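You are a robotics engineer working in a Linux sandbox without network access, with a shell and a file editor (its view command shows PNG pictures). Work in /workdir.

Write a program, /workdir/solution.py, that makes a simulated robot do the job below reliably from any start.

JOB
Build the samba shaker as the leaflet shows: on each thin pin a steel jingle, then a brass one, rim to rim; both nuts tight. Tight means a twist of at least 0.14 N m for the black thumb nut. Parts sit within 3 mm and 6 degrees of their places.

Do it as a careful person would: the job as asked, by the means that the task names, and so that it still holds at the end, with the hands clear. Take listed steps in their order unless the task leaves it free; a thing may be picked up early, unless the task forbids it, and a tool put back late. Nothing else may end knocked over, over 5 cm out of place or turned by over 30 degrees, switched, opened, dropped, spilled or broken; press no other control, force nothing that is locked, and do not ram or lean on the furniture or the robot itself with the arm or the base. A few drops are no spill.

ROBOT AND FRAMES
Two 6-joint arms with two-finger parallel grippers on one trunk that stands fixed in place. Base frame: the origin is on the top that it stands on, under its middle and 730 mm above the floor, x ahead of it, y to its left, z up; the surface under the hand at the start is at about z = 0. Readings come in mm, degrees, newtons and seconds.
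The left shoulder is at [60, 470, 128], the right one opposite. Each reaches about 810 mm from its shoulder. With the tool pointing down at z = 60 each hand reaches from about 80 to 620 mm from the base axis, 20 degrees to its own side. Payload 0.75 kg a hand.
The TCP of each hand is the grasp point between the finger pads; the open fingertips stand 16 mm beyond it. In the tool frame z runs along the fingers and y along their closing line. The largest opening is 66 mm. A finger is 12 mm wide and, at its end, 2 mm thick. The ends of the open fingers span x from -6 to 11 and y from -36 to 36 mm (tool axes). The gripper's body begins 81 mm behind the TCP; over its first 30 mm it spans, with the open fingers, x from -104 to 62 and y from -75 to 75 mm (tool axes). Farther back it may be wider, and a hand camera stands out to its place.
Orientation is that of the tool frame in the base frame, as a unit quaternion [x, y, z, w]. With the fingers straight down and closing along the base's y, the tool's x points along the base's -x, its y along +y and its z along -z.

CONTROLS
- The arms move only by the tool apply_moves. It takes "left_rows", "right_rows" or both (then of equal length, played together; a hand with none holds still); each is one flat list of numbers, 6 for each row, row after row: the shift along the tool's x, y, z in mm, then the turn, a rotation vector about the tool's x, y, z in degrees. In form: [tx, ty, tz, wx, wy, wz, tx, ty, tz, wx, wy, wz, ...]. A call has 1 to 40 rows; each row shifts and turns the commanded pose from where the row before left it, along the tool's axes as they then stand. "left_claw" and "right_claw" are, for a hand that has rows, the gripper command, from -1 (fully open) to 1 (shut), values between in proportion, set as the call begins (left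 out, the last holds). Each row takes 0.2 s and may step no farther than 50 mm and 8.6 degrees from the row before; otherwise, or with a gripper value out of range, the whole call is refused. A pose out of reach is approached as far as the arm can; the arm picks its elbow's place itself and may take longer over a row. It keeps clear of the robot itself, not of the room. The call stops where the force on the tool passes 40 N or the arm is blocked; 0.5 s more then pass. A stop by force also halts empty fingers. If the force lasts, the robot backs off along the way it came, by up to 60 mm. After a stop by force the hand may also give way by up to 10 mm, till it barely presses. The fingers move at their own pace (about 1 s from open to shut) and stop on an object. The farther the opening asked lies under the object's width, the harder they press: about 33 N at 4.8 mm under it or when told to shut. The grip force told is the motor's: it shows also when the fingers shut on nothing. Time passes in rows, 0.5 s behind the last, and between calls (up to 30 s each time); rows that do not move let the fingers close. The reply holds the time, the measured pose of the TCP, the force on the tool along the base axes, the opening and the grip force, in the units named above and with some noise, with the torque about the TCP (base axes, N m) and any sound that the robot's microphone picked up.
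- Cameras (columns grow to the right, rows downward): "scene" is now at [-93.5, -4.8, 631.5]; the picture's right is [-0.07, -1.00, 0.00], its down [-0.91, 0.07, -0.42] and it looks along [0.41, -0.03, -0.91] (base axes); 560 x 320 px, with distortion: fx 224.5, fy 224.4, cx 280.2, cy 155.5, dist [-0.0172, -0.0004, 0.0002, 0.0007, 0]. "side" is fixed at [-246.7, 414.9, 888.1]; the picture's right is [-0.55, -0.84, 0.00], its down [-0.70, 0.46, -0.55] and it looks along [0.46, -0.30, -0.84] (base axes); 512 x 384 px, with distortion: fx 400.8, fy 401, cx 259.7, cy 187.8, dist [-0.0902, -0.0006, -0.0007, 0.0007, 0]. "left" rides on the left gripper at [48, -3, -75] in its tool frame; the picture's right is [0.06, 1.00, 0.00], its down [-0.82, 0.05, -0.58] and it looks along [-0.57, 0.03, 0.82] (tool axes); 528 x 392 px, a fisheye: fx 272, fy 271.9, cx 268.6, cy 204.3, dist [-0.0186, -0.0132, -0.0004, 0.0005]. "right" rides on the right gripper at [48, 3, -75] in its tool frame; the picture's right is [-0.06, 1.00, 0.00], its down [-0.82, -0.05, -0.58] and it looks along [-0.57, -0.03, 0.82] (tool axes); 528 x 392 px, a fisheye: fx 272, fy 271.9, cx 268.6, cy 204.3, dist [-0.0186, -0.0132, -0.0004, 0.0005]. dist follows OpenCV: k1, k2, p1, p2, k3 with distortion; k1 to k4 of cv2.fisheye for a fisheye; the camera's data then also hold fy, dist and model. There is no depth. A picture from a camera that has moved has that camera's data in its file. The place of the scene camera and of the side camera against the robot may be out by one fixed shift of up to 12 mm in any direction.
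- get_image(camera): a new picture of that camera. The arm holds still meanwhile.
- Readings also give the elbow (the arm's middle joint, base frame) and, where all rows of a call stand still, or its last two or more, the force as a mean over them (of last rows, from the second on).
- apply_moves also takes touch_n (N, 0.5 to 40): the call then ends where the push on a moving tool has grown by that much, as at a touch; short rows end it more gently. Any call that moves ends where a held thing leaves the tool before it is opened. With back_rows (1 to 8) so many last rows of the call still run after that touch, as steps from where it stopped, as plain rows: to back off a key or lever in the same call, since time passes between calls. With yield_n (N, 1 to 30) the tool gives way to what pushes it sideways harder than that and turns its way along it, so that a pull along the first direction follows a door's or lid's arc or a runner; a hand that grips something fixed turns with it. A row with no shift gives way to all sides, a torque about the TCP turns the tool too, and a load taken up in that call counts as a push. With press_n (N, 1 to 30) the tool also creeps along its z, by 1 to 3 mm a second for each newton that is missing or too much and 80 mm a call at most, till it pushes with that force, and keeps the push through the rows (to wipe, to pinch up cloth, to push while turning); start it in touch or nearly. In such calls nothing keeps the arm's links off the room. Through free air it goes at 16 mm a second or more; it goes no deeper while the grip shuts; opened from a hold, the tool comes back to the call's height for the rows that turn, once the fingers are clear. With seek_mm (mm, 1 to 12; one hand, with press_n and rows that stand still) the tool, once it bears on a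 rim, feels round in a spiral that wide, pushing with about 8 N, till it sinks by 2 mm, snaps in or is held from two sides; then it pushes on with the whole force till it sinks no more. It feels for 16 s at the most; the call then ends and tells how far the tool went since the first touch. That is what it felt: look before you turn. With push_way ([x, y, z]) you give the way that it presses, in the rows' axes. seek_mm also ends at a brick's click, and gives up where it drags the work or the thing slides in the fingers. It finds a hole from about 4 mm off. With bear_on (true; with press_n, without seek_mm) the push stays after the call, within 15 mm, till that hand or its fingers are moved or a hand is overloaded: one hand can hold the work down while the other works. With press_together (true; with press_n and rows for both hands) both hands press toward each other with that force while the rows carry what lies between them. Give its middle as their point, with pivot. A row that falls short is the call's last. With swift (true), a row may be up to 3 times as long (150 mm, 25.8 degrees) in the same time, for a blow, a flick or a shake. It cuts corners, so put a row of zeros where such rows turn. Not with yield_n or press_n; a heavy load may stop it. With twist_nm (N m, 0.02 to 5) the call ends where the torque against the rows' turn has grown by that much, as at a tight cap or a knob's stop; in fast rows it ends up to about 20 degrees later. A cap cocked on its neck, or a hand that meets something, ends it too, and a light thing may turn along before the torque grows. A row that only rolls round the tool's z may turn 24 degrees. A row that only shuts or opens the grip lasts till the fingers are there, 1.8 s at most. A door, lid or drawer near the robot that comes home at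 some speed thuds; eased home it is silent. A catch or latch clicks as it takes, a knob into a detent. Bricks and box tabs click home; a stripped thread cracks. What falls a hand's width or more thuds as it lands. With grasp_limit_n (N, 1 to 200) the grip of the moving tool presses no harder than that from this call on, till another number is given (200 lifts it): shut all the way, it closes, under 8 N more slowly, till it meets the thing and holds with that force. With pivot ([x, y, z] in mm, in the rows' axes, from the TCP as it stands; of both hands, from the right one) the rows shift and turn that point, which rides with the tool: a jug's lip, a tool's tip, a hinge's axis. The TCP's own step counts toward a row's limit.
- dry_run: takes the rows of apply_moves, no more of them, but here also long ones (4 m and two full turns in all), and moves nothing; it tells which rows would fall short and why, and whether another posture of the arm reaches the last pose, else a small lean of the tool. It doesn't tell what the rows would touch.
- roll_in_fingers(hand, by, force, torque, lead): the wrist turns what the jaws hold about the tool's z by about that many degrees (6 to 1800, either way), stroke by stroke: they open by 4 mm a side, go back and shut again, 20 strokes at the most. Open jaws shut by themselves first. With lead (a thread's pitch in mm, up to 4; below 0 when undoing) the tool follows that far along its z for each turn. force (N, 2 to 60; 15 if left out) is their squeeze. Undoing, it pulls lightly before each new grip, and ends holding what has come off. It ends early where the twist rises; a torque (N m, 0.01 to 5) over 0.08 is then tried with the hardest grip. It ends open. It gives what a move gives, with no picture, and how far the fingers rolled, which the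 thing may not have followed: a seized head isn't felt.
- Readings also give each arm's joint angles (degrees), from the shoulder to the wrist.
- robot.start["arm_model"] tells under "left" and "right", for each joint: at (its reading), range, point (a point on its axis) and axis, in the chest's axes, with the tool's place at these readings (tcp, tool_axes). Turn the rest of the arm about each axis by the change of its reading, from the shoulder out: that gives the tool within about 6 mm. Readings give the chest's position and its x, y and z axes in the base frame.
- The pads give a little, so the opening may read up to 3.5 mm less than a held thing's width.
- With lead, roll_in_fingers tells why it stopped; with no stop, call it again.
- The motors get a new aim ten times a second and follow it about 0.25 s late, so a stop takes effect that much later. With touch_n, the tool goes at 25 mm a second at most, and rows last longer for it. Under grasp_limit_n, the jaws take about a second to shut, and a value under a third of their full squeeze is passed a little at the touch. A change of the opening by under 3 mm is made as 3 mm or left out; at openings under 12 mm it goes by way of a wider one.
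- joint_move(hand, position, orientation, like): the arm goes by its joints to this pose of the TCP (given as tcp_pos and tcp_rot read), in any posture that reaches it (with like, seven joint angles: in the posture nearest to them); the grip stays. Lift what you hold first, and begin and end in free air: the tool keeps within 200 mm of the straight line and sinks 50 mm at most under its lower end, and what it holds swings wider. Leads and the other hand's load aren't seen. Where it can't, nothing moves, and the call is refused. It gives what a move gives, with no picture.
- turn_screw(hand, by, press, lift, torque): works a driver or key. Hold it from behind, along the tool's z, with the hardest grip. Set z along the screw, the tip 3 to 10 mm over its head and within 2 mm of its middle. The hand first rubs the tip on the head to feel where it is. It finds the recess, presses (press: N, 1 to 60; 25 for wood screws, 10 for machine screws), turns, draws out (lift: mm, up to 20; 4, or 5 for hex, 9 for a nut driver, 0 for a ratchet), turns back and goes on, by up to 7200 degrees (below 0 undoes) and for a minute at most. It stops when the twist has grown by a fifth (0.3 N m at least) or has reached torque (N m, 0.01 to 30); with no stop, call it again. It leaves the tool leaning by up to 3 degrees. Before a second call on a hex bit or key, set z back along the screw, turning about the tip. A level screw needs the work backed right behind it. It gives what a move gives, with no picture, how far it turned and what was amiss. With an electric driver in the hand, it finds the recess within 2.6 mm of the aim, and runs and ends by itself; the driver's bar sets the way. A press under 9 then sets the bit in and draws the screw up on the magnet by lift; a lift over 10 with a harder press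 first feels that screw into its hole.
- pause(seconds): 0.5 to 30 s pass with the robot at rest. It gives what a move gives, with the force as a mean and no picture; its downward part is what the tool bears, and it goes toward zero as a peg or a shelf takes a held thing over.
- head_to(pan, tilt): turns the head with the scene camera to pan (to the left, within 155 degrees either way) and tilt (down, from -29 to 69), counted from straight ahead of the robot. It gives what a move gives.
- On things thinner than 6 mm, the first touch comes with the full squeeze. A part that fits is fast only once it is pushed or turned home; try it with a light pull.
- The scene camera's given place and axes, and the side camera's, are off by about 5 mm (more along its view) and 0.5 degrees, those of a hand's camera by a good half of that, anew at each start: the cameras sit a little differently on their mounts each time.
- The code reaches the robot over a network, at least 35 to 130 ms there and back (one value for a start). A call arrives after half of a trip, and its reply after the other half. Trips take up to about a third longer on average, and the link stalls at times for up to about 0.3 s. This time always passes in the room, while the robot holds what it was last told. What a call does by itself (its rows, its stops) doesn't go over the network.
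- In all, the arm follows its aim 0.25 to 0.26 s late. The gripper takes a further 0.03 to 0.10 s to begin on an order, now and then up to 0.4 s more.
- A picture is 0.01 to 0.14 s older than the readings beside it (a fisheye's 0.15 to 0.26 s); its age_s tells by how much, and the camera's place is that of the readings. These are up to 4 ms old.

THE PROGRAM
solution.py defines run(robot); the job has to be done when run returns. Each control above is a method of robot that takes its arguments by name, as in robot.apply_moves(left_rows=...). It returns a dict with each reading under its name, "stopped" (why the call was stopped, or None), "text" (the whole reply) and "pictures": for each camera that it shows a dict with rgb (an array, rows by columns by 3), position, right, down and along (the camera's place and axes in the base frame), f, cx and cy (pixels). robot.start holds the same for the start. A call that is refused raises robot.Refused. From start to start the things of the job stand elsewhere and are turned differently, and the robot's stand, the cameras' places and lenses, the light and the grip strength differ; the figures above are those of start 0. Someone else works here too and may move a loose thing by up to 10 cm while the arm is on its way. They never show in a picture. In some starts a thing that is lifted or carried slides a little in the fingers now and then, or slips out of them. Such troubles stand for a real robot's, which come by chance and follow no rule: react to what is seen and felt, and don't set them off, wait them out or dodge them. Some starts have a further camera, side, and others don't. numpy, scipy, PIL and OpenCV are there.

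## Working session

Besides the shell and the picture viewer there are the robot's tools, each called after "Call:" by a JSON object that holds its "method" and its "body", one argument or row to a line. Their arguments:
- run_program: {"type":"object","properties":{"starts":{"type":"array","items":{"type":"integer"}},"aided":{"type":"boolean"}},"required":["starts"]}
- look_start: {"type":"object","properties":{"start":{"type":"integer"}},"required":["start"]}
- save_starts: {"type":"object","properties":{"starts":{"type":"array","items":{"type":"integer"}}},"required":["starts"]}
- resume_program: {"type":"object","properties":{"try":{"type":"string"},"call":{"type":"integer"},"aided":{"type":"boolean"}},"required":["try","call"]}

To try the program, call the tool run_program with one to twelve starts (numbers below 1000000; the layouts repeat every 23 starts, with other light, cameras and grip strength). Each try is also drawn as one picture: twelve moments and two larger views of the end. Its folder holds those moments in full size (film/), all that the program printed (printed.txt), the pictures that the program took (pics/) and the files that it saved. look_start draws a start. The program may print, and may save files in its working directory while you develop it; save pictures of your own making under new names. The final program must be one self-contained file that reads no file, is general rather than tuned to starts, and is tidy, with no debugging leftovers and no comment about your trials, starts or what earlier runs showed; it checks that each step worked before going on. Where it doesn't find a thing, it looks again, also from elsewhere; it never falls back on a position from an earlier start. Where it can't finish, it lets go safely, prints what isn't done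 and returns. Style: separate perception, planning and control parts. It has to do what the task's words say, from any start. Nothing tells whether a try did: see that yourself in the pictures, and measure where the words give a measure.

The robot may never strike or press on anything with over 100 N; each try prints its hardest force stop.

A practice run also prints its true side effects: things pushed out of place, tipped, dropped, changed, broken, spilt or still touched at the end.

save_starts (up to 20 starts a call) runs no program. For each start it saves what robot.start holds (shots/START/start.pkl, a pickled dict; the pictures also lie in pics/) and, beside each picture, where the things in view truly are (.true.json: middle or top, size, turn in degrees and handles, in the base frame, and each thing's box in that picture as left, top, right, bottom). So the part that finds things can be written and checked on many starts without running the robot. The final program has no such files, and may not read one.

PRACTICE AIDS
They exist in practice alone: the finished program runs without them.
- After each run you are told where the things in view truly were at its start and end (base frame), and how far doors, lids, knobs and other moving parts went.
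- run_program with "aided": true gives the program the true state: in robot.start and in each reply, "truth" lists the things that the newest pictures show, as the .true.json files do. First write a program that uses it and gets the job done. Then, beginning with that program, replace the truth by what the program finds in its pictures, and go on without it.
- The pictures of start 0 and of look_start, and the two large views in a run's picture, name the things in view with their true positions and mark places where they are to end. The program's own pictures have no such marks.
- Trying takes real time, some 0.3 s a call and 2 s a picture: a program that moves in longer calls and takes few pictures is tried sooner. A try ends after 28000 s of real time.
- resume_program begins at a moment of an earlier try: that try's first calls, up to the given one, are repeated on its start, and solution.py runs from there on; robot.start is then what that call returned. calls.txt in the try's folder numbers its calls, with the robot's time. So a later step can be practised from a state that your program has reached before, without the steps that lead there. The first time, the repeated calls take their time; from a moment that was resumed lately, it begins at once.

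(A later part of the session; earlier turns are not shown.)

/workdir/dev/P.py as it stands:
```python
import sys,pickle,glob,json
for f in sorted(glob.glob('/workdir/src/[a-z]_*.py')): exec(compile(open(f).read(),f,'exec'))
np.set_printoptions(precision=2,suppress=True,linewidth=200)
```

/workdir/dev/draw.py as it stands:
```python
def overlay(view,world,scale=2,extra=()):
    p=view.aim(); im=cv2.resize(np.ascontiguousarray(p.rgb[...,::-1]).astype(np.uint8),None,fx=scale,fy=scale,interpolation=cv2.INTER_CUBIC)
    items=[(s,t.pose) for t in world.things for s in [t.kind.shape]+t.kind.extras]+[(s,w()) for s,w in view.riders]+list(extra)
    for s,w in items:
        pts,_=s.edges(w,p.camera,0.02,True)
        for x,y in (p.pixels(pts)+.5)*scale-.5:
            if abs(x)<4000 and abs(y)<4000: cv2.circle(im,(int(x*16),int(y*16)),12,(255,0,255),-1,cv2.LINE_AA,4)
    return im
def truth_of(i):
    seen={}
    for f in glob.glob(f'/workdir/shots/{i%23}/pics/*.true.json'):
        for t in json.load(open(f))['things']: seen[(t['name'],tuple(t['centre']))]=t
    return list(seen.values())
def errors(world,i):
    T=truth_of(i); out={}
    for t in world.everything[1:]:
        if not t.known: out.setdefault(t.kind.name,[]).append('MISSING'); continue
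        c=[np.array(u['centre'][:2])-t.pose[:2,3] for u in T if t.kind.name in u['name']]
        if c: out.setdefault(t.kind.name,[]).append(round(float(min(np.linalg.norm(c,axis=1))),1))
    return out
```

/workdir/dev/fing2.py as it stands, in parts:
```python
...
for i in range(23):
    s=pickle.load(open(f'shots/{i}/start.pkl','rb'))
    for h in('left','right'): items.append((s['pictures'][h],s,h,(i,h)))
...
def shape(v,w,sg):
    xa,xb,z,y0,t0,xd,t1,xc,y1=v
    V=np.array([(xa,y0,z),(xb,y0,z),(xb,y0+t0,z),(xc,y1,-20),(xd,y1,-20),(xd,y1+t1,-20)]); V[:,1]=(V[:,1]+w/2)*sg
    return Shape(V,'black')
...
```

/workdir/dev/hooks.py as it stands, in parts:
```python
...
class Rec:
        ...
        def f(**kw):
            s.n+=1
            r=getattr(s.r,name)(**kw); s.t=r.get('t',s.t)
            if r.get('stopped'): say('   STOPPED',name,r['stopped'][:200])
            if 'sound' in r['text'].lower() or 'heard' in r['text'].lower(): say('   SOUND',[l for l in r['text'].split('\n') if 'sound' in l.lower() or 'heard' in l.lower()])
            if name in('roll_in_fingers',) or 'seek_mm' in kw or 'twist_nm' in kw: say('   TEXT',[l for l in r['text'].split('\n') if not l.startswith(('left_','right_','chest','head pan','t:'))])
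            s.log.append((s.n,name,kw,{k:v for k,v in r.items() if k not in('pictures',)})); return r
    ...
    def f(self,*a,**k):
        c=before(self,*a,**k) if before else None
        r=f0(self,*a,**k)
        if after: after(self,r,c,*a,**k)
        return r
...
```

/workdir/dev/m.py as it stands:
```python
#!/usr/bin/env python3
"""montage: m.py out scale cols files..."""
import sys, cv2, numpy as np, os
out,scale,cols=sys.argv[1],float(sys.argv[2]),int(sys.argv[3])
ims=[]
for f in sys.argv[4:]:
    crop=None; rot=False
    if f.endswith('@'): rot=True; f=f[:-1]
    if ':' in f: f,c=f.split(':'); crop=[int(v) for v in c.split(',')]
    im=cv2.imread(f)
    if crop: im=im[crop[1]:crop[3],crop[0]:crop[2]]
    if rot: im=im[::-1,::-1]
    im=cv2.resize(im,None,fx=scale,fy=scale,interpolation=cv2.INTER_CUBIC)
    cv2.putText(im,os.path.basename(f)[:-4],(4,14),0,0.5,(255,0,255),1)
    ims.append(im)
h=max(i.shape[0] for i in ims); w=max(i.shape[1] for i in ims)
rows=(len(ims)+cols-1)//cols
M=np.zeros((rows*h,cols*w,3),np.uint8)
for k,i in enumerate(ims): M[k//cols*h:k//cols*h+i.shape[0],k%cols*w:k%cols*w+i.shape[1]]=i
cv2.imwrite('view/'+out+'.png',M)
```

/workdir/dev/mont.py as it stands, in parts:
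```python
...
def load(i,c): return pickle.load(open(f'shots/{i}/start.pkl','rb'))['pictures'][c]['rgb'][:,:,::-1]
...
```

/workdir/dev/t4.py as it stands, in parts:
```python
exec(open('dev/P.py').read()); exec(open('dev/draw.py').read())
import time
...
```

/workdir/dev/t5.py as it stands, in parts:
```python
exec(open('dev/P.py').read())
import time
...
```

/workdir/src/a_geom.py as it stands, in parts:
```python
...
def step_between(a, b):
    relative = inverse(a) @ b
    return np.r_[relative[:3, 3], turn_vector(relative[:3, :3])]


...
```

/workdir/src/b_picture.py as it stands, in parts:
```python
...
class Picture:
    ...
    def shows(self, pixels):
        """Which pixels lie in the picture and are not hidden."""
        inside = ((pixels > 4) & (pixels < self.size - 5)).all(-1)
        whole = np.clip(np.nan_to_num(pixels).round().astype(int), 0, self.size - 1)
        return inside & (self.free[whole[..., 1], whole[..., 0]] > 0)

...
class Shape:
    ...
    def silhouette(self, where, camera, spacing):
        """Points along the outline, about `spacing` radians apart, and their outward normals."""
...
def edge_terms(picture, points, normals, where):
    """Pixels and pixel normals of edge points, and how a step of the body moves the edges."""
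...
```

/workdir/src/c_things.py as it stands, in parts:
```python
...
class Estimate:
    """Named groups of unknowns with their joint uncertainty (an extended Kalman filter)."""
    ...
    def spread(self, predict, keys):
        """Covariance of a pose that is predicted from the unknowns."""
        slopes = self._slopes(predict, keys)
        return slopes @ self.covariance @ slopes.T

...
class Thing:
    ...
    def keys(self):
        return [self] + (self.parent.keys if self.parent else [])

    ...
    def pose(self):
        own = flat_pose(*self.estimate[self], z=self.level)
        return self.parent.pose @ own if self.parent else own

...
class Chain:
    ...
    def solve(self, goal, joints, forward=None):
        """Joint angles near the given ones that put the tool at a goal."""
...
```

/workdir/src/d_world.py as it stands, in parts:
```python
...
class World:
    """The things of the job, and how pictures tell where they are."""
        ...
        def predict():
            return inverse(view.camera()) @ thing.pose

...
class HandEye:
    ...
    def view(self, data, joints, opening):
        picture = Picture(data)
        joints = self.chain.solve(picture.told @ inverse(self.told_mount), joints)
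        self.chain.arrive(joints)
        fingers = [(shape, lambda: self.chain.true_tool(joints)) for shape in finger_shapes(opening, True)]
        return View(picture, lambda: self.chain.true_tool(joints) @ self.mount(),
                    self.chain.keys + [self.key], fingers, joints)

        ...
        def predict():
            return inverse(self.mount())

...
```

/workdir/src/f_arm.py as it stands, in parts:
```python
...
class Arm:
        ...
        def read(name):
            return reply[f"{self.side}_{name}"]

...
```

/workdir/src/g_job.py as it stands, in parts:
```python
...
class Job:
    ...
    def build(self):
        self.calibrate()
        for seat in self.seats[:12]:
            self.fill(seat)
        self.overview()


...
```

```bash
cd /workdir; head -90 runs/008_start0/printed.txt | cut -c1-190; ls runs/008_start0
```

```text
[26] PLAN t=64 steel jingle at -95 mm along the frame cost 2.3 left tilt 0 from [256.5 344.6  24. ] head -33 -78 to [174.4 -64.6  12. ]
[29]    look left z 108  fra 0.65 [-17.5  -5.9 -10.7] | peg 0.78 
[29]    measure ste 0.88 [-0.3  0.9 -1.4]
[31]    look left z 62  peg 0.97 
[31]    measure ste 0.82 [ 0.9  0.3 -0.9]
[32]    settle True 0 [ 0.7  0.7 -0.8] rot [-0.2 -0.   0.3]
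[34]    settle True 1 [ 0.7 -0.1  0.3] rot [0.3 0.  0.4]
[35]    opening 0 -> 44.2
[37]    look left z 103 hold 0.67 [ 3.3  0.  12.4] tilt [-1.  1.] fra 0.88 [-0.  -7.9 -1.1] | peg 0.91 
[39]    look left z 93 hold 0.71 [ 1.7  0.3 13.7] tilt [-1.   0.8] fra 0.92 [ 1.2  2.  -5.5] | rai 1.00 [-6.3  0.2 -0.3] | peg 1.00 
[41]    look left z 74 hold 0.78 [ 3.   0.3 12. ] tilt [ 3.5 -0.4] fra 0.95 [ 0.4  0.4 -2. ] | rai 1.00 [-2.2 -2.   1.6] | peg 0.95 
[45]    settle True 3 [ 0.3 -0.3  1.3] rot [-0.7 -0.2 -0.5]
[46]    push [ 0.  -0.5 12.3] F [-0.2  8.3 15. ]
[48]    look left z 67 hold 0.62 [3.  0.5 9.8] tilt [10.1 -4. ] fra 0.92 [-0.3  0.1 -0.5] | rai 1.00 [-0.9 -0.6  2.3] | peg 0.98 
[51]    STOPPED apply_moves stopped in row 1 (left hand): the held thing left the tool; the commanded pose is now the measured one
[51]    settle False 2 [  0.8   8.6 -21.3] rot [ 0.7 -0.1  0.6]
[52]    push [  1.   11.1 -11.3] F [-0.5  1.7  0.3]
[53]    push [0.8 6.1 5.1] F [-1.4  9.2 10.8]
[54]    opening 54 -> 53.4
[58]    look left z 71  fra!!! 0.03 [-2.1 -0.2 -0.2] | rai 1.00 [-2.1 -1.3  0.3] | peg 0.87 
[58]    measure ste!!! 0.12 [ 1.9 -4.5  0.7]
[58] PLAN t=106 steel jingle at -40 mm along the frame cost 2.3 left tilt 0 from [259.3 268.5  24. ] head -45 -79 to [159.8 -29.4  12. ]
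[61]    look left z 111  fra!!! 0.42 [ 1.7 -0.6 -1.4] | rai 0.76 [2.8 8.6 0.6] | peg 0.83 
[61]    measure ste 0.94 [-0.6  0.1 -0.3]
[63]    look left z 59  fra!!! 0.29 [ 0.3  0.1 -6.6] | rai 0.81 [-1.1 -2.1 -0.3] | peg 0.94 
[63]    measure ste 0.87 [ 0.7  0.  -0.8]
[66]    settle True 2 [0.1 0.2 0. ] rot [-0.3  0.1  0.6]
[69]    settle True 2 [ 0.  -0.1 -0.5] rot [ 0.3  0.2 -0.8]
[70]    opening 0 -> 44.8
[72]    look left z 103 hold 0.70 [ 2.6  0.1 12.8] tilt [-0.5  1.8] fra!!! 0.43 [ 0.8  8.6 -2.1] | peg 0.99 
[74]    look left z 93 hold 0.71 [ 1.5 -0.3 13.6] tilt [-0.4 -1.9] fra!!! 0.04 [-3.3 -0.4 -0.2] | rai 1.00 [0.1 0.2 1.8] | peg 0.86 
[76]    look left z 77 hold 0.76 [ 1.3 -0.3 13.9] tilt [-0.2 -1.9] fra!!! 0.03 [-4.8 -0.4  0. ] | rai 0.88 [-2.2  0.2 -0.6] | peg 0.92 
[86]    settle False 9 [-0.6 -1.5  2.6] rot [-0.8  0.  -0.6]
[87]    push [2.1 0.9 1.4] F [-0.1 -0.4  1.5]
[88]    push [-0.3  0.1  1.9] F [ 1.2 -0.9  2.8]
[89]    opening 54 -> 53.8
[91]    look left z 99  fra!!! 0.11 [-5.  19.3 -0.7] | rai 1.00 [1.9 0.4 3.5] | peg 0.92 
[91]    measure ste 0.87 [-0.4  0.8  0.9]
[91] PLAN t=140 steel jingle at +40 mm along the frame cost 2.2 left tilt 0 from [323.8 360.   24. ] head -23 -92 to [156.5  51.3  12. ]
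[94]    look left z 110  rai 0.93 [-4.3 -1.8  0.6] | peg 0.73 
[94]    measure ste 0.84 [-0.6  0.  -0.8]
[96]    look left z 62  rai 0.96 [-0.   0.2 -0.1] | peg 0.84 
[96]    measure ste 0.88 [-0.2 -0.7 -0.1]
[97]    settle True 0 [-0.5  0.7 -0.5] rot [ 0.2  0.2 -0.1]
[99]    settle True 1 [-0.4  0.2 -0. ] rot [-0.1  0.2  0.3]
[100]    opening 0 -> 45.1
[102]    look left z 103 hold 0.77 [-0.2 -0.4 15.1] tilt [ 2.5 -2.8] rai 0.93 [-0.4 -2.   2.5] | peg 0.87 
[104]    look left z 97 hold 0.62 [-0.6  0.3 14.7] tilt [ 1.2 -0.1] fra 0.86 [ 9.8  1.1 -0.1] | rai 0.89 [-2.6 -0.4  0.1] | peg 0.89 
[106]    look left z 75 hold 0.70 [-0.1  0.2 14.3] tilt [-0.6  1.1] fra 0.96 [ 1.7 20.7 -0.4] | rai 0.89 [0.9 0.5 1.9] | peg 0.87 
[107]    settle True 0 [ 0.2 -0.1 -0.1] rot [ 0.2  0.1 -0.3]
[108]    push [-0.7  0.1  2.5] F [ 0.3 -1.5  1. ]
[109]    push [-0.5 -0.4  3.3] F [ 0.1 -1.   2.1]
[110]    opening 54 -> 54.1
[112]    look left z 103  fra 0.86 [-0.8 -2.2  0.7] | rai 1.00 [1.1 0.1 2.2] | peg 0.93 
[112]    measure ste 0.87 [ 0.8  1.9 -0.3]
[112] PLAN t=164 steel jingle at +95 mm along the frame cost 2.1 left tilt 0 from [333.9 283.   24. ] head -34 -88 to [160.9 129.8  12. ]
[114]    look left z 107  fra 0.89 [ 4.8  0.3 -4.4] | rai 0.84 [ 0.3  1.1 -0.3] | peg 0.78 
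[114]    measure ste 0.77 [ 0.8  0.9 -0.4]
[116]    look left z 62  rai 0.76 [-1.8 -0.  -0.7] | peg 0.78 
[116]    measure ste 0.82 [-0.3 -0.3 -1.2]
[117]    settle True 0 [-0.2 -0.5 -1.8] rot [-0.2  0.2  0.2]
[119]    settle True 1 [-0.7 -0.1 -0.1] rot [0.  0.1 0. ]
[120]    opening 0 -> 43.8
[122]    look left z 100 hold 0.84 [ 2.   0.1 12.5] tilt [1.  0.1] fra 1.00 [-3.6 -0.6  1.1] | rai 0.85 [-1.2 -2.5  1.8] | peg 0.70 
[124]    look left z 98 hold 0.83 [ 0.5  0.3 13.5] tilt [0.  0.3] fra 0.85 [-7.3  1.  -0.2] | rai 0.91 [-1.5  1.   0.7] | peg 0.93 
[126]    look left z 76 hold 0.68 [ 0.5  0.2 13.8] tilt [-0.2  0.8] fra 0.89 [1.8 0.3 0. ] | rai 0.90 [-0.2  0.9  0.8] | peg 1.00 
[136]    settle False 9 [ 0.2 -0.1 -0.2] rot [-0.  -0.   0.1]
[137]    push [0.8 0.7 1.6] F [-0.5 -0.8  1.1]
[138]    push [-1.3  0.8  1.1] F [ 1.6 -0.2  1.5]
[139]    opening 54 -> 53.8
[141]    look left z 102  fra 0.89 [0.5 2.  0.6] | rai 0.92 [1.  1.2 1.4] | peg 0.98 
[141]    measure ste 0.94 [-0.9  0.5 -0.7]
[141] PLAN t=192 brass jingle at -95 mm along the frame cost 6.3 right tilt 0 from [ 236.8 -288.    19. ] head 46 74 to [175.6 -57.5  19. ]
[144]    look right z 105  rai 0.97 [-4.1 -2.8 -5.7] | peg 0.95 
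[144]    measure bra 0.72 [ 1.3  0.8 -0. ]
[147]    look right z 55  rai 0.94 [ 4.4 -2.2  1.5] | peg 0.95 
[147]    measure bra 0.77 [-0.7 -0.5  1. ]
[148]    settle True 0 [-0.7 -0.6 -1.3] rot [ 0.1 -0.1  0.1]
[152]    settle True 3 [-0.2 -0.   0.4] rot [-0.  -0.  -0.1]
[153]    opening 0 -> 43.8
[156]    look right z 102 hold 0.74 [ 1.5 -0.2 14.1] tilt [ 1.4 -0.1] peg 0.94 
[158]    look right z 98 hold 0.91 [ 1.6 -0.1 14.4] tilt [3.  0.9] fra 0.94 [-0.8  3.9 -0.1] | rai 0.98 [-4.6  3.4 -1. ] | peg 0.95  | peg 0.93 
[160]    look right z 75 hold 0.89 [ 1.7 -0.1 14.4] tilt [3.1 1.1] fra 0.84 [ 4.2 -2.9 -0.4] | rai 0.83 [ 1.4 -4.1  1. ] | peg 0.97  | peg 1.00 
[168]    settle True 7 [ 0.2 -0.4 -1.2] rot [-0.1  0.3  0.1]
[169]    push [0.9 0.1 8.2] F [-0.5 -2.4 14.5]
[171]    look right z 74 hold 0.18 [-5.5 -3.6  8.9] tilt [-0.   0.3] fra 0.89 [ 0.1 -4.4  1.2] | rai 0.90 [ 2.2 -0.9  1.3] | peg 1.00  | peg 0.97 
[180]    settle True 8 [0.  0.2 1.4] rot [0.1 0.1 0.2]
[181]    push [1.9 2.8 6.6] F [-0.2  1.   9.5]
[183]    look right z 75 hold 0.18 [-5.5 -3.6  8.9] tilt [-0.   0.3] fra 0.93 [-0.5 -2.   0.8] | rai 0.91 [-0.4 -0.5  0.6] | peg 1.00  | peg 1.00 
[186]    settle True 2 [ 0.1  0.  -0.3] rot [-0.1 -0.2  0.3]
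calls.txt
film
film.png
log.pkl
pics
printed.txt
solution.py
v0029.jpg
v0031.jpg
v0037.jpg
v0039.jpg
v0041.jpg
v0048.jpg
v0058.jpg
v0061.jpg
v0063.jpg
v0072.jpg
v0074.jpg
v0076.jpg
v0091.jpg
v0094.jpg
v0096.jpg
v0102.jpg
v0104.jpg
v0106.jpg
v0112.jpg
v0114.jpg
v0116.jpg
v0122.jpg
v0124.jpg
v0126.jpg
v0141.jpg
v0144.jpg
v0147.jpg
v0156.jpg
v0158.jpg
v0160.jpg
v0171.jpg
v0183.jpg
v0189.jpg
v0196.jpg
```

```bash
cd /workdir; R=runs/008_start0; python3 dev/m.py m1 0.75 3 $R/v0029.jpg $R/v0039.jpg $R/v0041.jpg $R/v0048.jpg $R/v0058.jpg $R/v0160.jpg
```

```text
(no output)
```

View /workdir/view/m1.png

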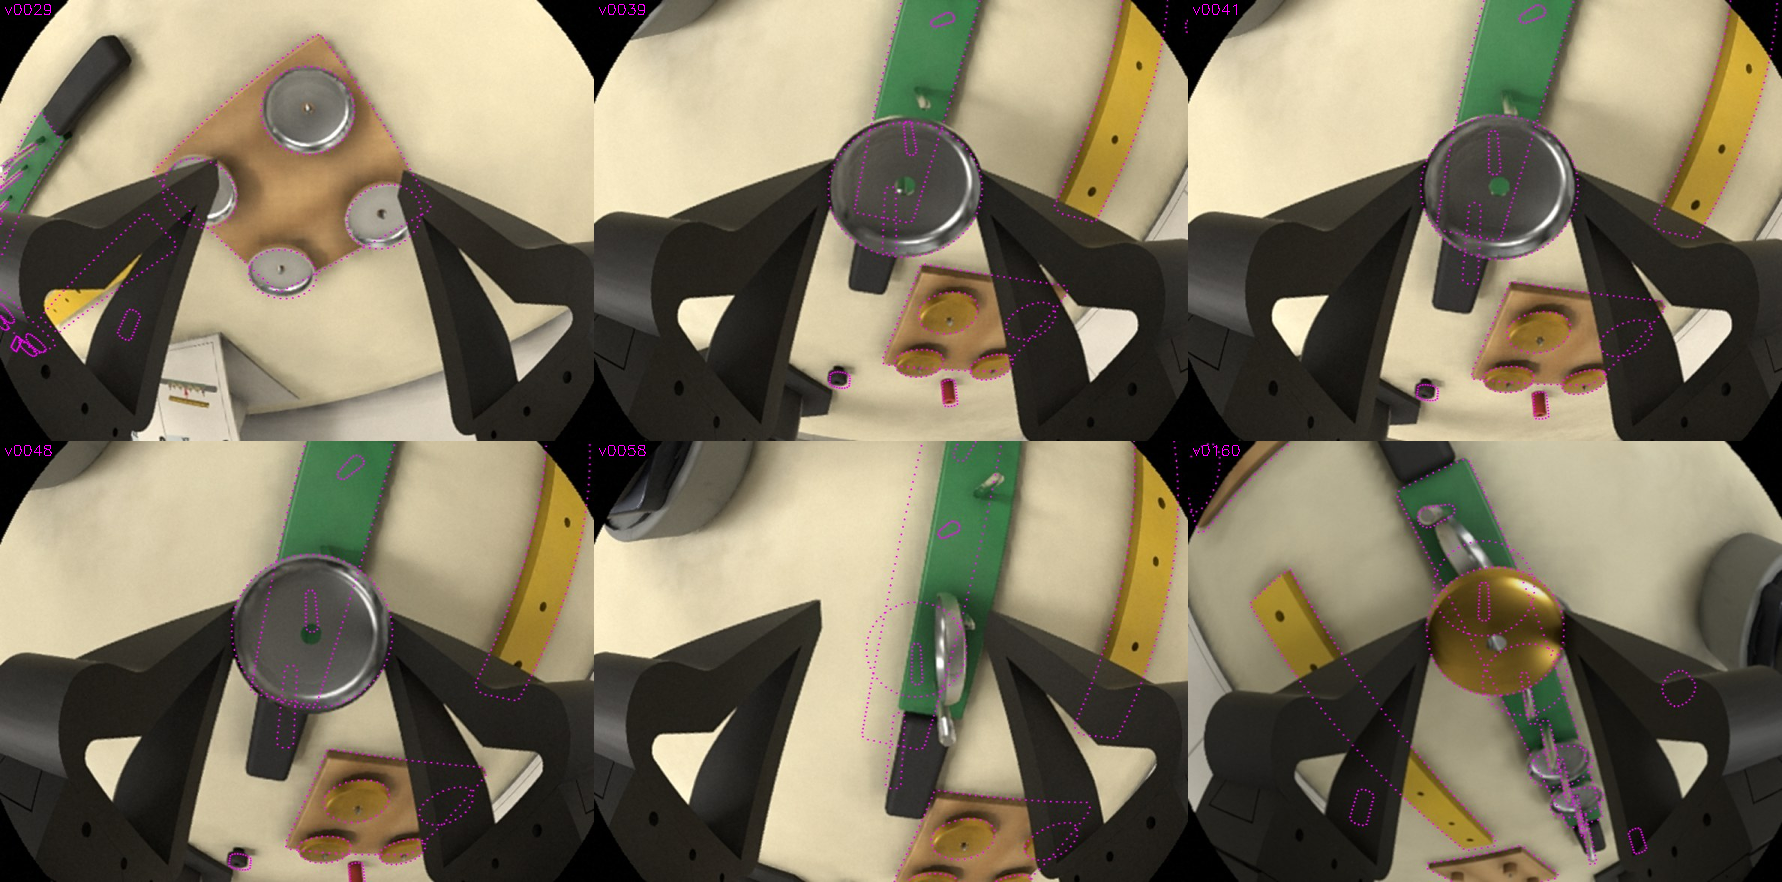

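```bash
cd /workdir; R=runs/008_start0/pics; ls $R | grep png | tr '\n' ' '; python3 dev/m.py m1 2.6 4 $R/039_left.png:200,0,350,200 $R/058_left.png:250,0,400,200 $R/160_right.png:170,20,320,220 $R/124_left.png:190,0,340,200 $R/141_left.png:190,0,340,200 $R/141_left.png:190,180,340,380 runs/005_start1/pics/017_left.png:100,0,250,200 runs/005_start10/pics/017_left.png:190,0,340,200
```

```text
000_left.png 000_right.png 000_scene.png 000_side.png 010_scene.png 013_left.png 015_left.png 018_left.png 020_left.png 025_right.png 027_right.png 030_right.png 031_right.png 033_right.png 037_left.png 040_left.png 047_left.png 049_left.png 052_left.png 060_left.png 070_left.png 071_left.png 075_left.png 077_left.png 088_left.png 090_left.png 092_left.png 109_left.png 112_left.png 113_left.png 115_left.png 121_left.png 124_left.png 126_left.png 133_left.png 135_left.png 137_left.png 144_left.png 146_left.png 148_left.png 165_left.png 169_right.png 171_right.png 172_right.png 180_right.png 181_right.png 184_right.png 186_right.png 197_right.png 210_right.png 217_right.png 224_right.png [ WARN:0@0.007] global loadsave.cpp:275 findDecoder imread_('runs/008_start0/pics/039_left.png'): can't open/read file: check file path/integrity
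Traceback (most recent call last):
  File "/workdir/dev/m.py", line 11, in <module>
    if crop: im=im[crop[1]:crop[3],crop[0]:crop[2]]
                ~~^^^^^^^^^^^^^^^^^^^^^^^^^^^^^^^^^
TypeError: 'NoneType' object is not subscriptable
```

View /workdir/view/m1.png

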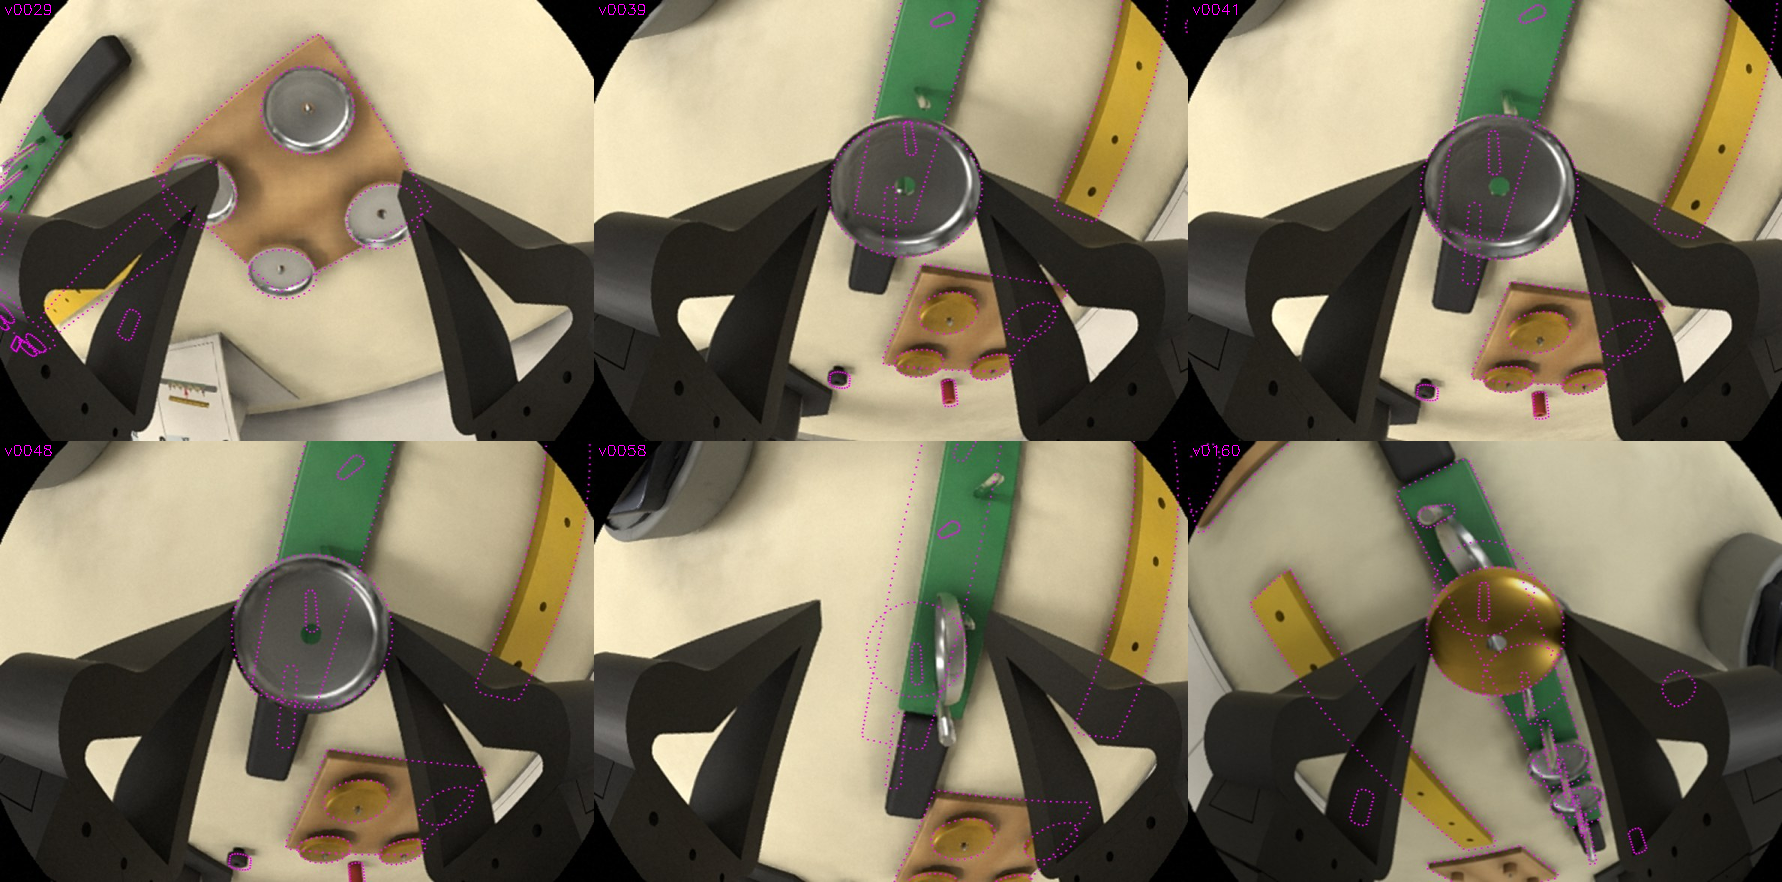

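```bash
cd /workdir; cat > dev/load.py <<'E'
def load_run(run):
    L=pickle.load(open(run+'/log.pkl','rb')); files=sorted((f for f in glob.glob(run+'/pics/*.png') if not f.split('/')[-1].startswith('000_')),key=lambda f:int(f.split('/')[-1].split('_')[0]))
    calls=[e for e in L['log'] if e[1]=='get_image']; assert len(calls)==len(files),(len(calls),len(files))
    L['files']={e[0]:f for e,f in zip(calls,files)}; return L
def data_of(f):
    d=json.load(open(f[:-3]+'json')); d['rgb']=cv2.imread(f)[...,::-1]; return d
E
cat > dev/raw.py <<'E'
"""raw.py run scale cols n[:crop]..."""
import sys,pickle,glob,json,cv2,os
exec(open('dev/load.py').read())
L=load_run(sys.argv[1]); a=[L['files'][int(s.split(':')[0])]+(':'+s.split(':')[1] if ':' in s else '') for s in sys.argv[4:]]
os.system('python3 dev/m.py m1 %s %s %s'%(sys.argv[2],sys.argv[3],' '.join(a)))
E
python3 dev/raw.py runs/008_start0 2.6 4 39:200,0,350,200 58:250,0,400,200 160:170,20,320,220 124:190,0,340,200 141:190,0,340,200 141:190,180,340,380 112:190,0,340,200 91:190,0,340,200; head -c 600 runs/008_start0/pics/049_left.json; sed -n 40,50p runs/008_start0/calls.txt
```

```text
{"position": [147.7, -41.6, 171.4], "right": [0.9759, 0.2147, -0.0392], "down": [0.1943, -0.7727, 0.6043], "along": [0.0995, -0.5974, -0.7958], "f": 272.0, "cx": 268.6, "cy": 204.3, "fy": 271.9, "dist": [-0.0186, -0.0132, -0.0004, 0.0005], "model": "fisheye", "age_s": 0.202}40 89.1 s apply_moves
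41 89.2 s get_image
42 90.4 s apply_moves
43 91.4 s apply_moves
44 92.2 s apply_moves
45 93.0 s apply_moves
46 94.5 s apply_moves
47 95.3 s apply_moves
48 95.4 s get_image
49 96.6 s apply_moves
50 97.4 s apply_moves
```

View /workdir/view/m1.png

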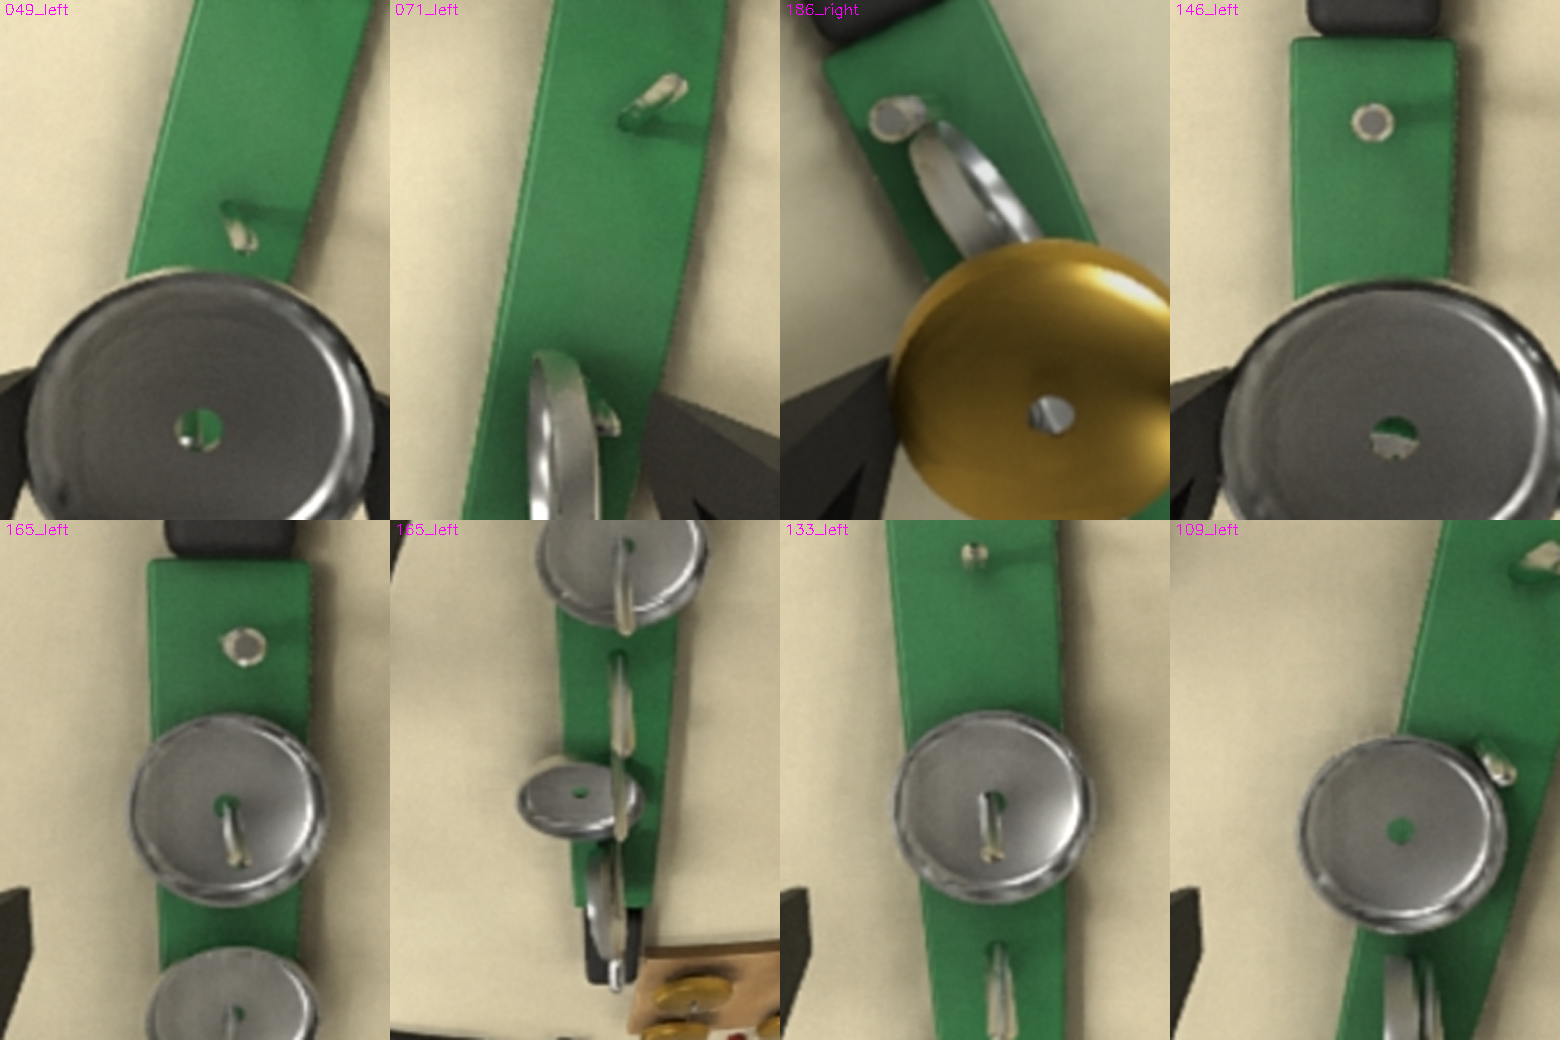

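```bash
cd /workdir; cat > dev/replay.py <<'E'
exec(open('dev/P.py').read()); exec(open('dev/draw.py').read()); exec(open('dev/load.py').read())
run=sys.argv[1]; upto=int(sys.argv[2]); L=load_run(run); i=int(run.split('start')[1])
m0=World.measure; f0=Estimate.fuse; out=[]; S=[]
def fu(self,predict,keys,seen,A,b,floor):
    sp=self.spread(predict,keys)+floor; W=np.linalg.inv(np.linalg.inv(A+1e-6*np.eye(6))+sp); e=step_between(seen,predict())-np.linalg.solve(A+np.linalg.inv(sp)*.01,b); S.append(e@W@e)
    f0(self,predict,keys,seen,A,b,floor)
Estimate.fuse=fu
def m(self,view,thing,*a,**k):
    self.last_fit=None; p0=thing.pose.copy(); r=m0(self,view,thing,*a,**k); f=self.last_fit
    if f is not None and view.joints is not None:
        p=view.picture; pts,nr=thing.kind.shape.silhouette(f.pose,p.camera,.02); px,ac,T=edge_terms(p,pts,nr,f.pose); k=p.shows(px); e=(T@step_between(f.pose,p0))[k]
        out.append('%s%s %.2f/%d %.1fpx chi%.0f'%(thing.kind.name[:3],'' if r else '!!!',f.support,f.shown,np.sqrt((e**2).mean()),S[-1] if r else -1))
    return r
World.measure=m
class Fake:
    def __init__(s): s.start=pickle.load(open(f'shots/{i}/start.pkl','rb')) if 'start' not in L else L['start']; s.k=0
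    def __getattr__(s,name):
        def f(**kw):
            n,nm,kw0,r=L['log'][s.k]; s.k+=1; assert nm==name,(n,nm,name)
            if n>upto: raise StopIteration
            if name=='get_image': r=dict(r,pictures={kw0['camera']:data_of(L['files'][n])})
            return r
        return f
R=Fake(); job=Job(R)
r0=World.refresh
def rf(self,view):
    out.clear(); r0(self,view); print(R.k,' | '.join(out),self.estimate[self.frame]*[1,1,57.3],np.sqrt(np.diag(self.estimate.covariance))[self.estimate.slots[self.frame]][:2]); cv2.imwrite(f'view/r{R.k}.png',overlay(view,self,1))
World.refresh=rf
try: job.build()
except StopIteration: pass
w=job.world; print(errors(w,i))
for a in job.arms: print([np.round(w.estimate[k]*np.where(abs(w.estimate[k])<.15,57.3,1),2) for k in a.chain.keys[:3]+[a.eye.key]])
E
python3 dev/replay.py runs/008_start0 29; ls view/r*.png
```

```text
10 fra 0.97/148 22.1px chi3 | rai 0.98/141 0.9px chi2 | peg 1.00/37 0.8px chi2 | peg 0.99/67 2.2px chi4 [166.    21.76  91.82] [4.73 5.01]
12 fra 0.98/205 3.2px chi2 | rai 1.00/97 1.2px chi13 | peg 0.93/41 0.8px chi6 [170.81  24.28  92.41] [4.51 4.6 ]
14 fra 0.82/149 1.9px chi4 | rai 0.98/134 1.1px chi9 [166.46  27.99  91.06] [4.65 4.36]
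16 fra 0.98/132 2.9px chi6 | rai 0.94/210 3.0px chi3 | peg 0.98/49 1.7px chi6 [166.8   26.58  92.86] [4.47 4.57]
19 fra 0.96/90 14.7px chi3 | rai 0.88/121 3.1px chi8 | peg 0.96/82 1.6px chi3 | peg 0.98/42 1.1px chi8 [162.95  31.27  92.08] [3.62 3.67]
21 fra 0.92/92 3.4px chi20 | rai 0.94/154 5.8px chi8 [165.72  26.18  91.7 ] [3.83 3.75]
24 fra 0.95/233 1.8px chi8 | rai 0.99/114 3.1px chi15 | peg 0.86/49 1.3px chi8 [168.42  26.89  91.54] [3.49 3.18]
26 fra 1.00/135 1.6px chi4 | rai 0.94/206 2.1px chi5 | peg 1.00/56 1.1px chi6 [167.65  28.03  92.03] [3.48 3.63]
26  [163.87  27.63  91.75] [8.1  8.21]
26 fra 0.97/152 1.1px chi0 | rai 0.97/141 0.6px chi2 | peg 1.00/38 0.7px chi2 | peg 1.00/68 1.9px chi3 [164.08  26.95  91.64] [5.1  5.42]
26 fra 0.98/203 2.4px chi14 | rai 1.00/97 1.2px chi8 | peg 0.95/40 0.8px chi4 [168.42  30.53  91.83] [4.76 4.87]
26 fra 0.80/152 3.0px chi3 | rai 0.98/134 2.4px chi8 [163.21  34.33  90.73] [4.88 4.6 ]
26 fra 0.99/134 2.2px chi7 | rai 0.94/210 3.7px chi2 | peg 0.98/50 0.4px chi1 [164.55  32.88  92.24] [4.67 4.6 ]
26 fra 0.98/144 0.8px chi0 | rai 0.88/121 0.5px chi2 | peg 0.95/78 2.0px chi5 | peg 0.98/42 1.2px chi9 [166.88  34.17  91.67] [3.74 3.75]
26 fra 0.92/93 2.9px chi19 | rai 0.94/153 4.8px chi9 [168.77  28.65  91.39] [3.94 3.84]
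26 fra 0.95/233 1.8px chi8 | rai 0.99/114 2.7px chi13 | peg 0.86/49 1.1px chi6 [171.62  28.81  91.34] [3.59 3.26]
26 fra 0.99/134 1.8px chi4 | rai 0.94/206 2.4px chi4 | peg 1.00/55 1.5px chi8 [171.46  30.33  91.81] [3.58 3.78]
29 fra 0.65/46 9.4px chi29 | peg 0.78/128 6.9px chi16 [158.75  17.79  92.28] [3.27 3.07]
{'frame': [11.4], 'rail': [4.7], 'steel jingle': [2.8, 3.6, 3.8, 4.3], 'brass jingle': [5.6, 5.1, 5.7, 5.2], 'spacer': [1.0, 7.3, 4.2], 'thumb nut': [3.5, 6.2]}
[array([ 0.64, -0.46, -0.83, -3.38,  1.58,  3.58]), array([1.44, 0.21, 0.02, 0.13]), array([-1.01, -1.04, -1.2 , -0.02,  0.31,  0.  ]), array([-1.65,  0.8 ,  3.88, -0.  , -0.24, -0.06])]
[array([-0.51, -0.08, -0.95, -1.06,  2.18,  1.86]), array([ 0.3 , -0.02,  0.02, -0.01]), array([ 2.22, -0.59, -3.21,  0.39,  1.18,  0.  ]), array([-2.84, -1.83, -2.3 , -0.18,  0.2 ,  0.26])]
view/r10.png
view/r12.png
view/r14.png
view/r16.png
view/r19.png
view/r21.png
view/r24.png
view/r26.png
view/r29.png
```

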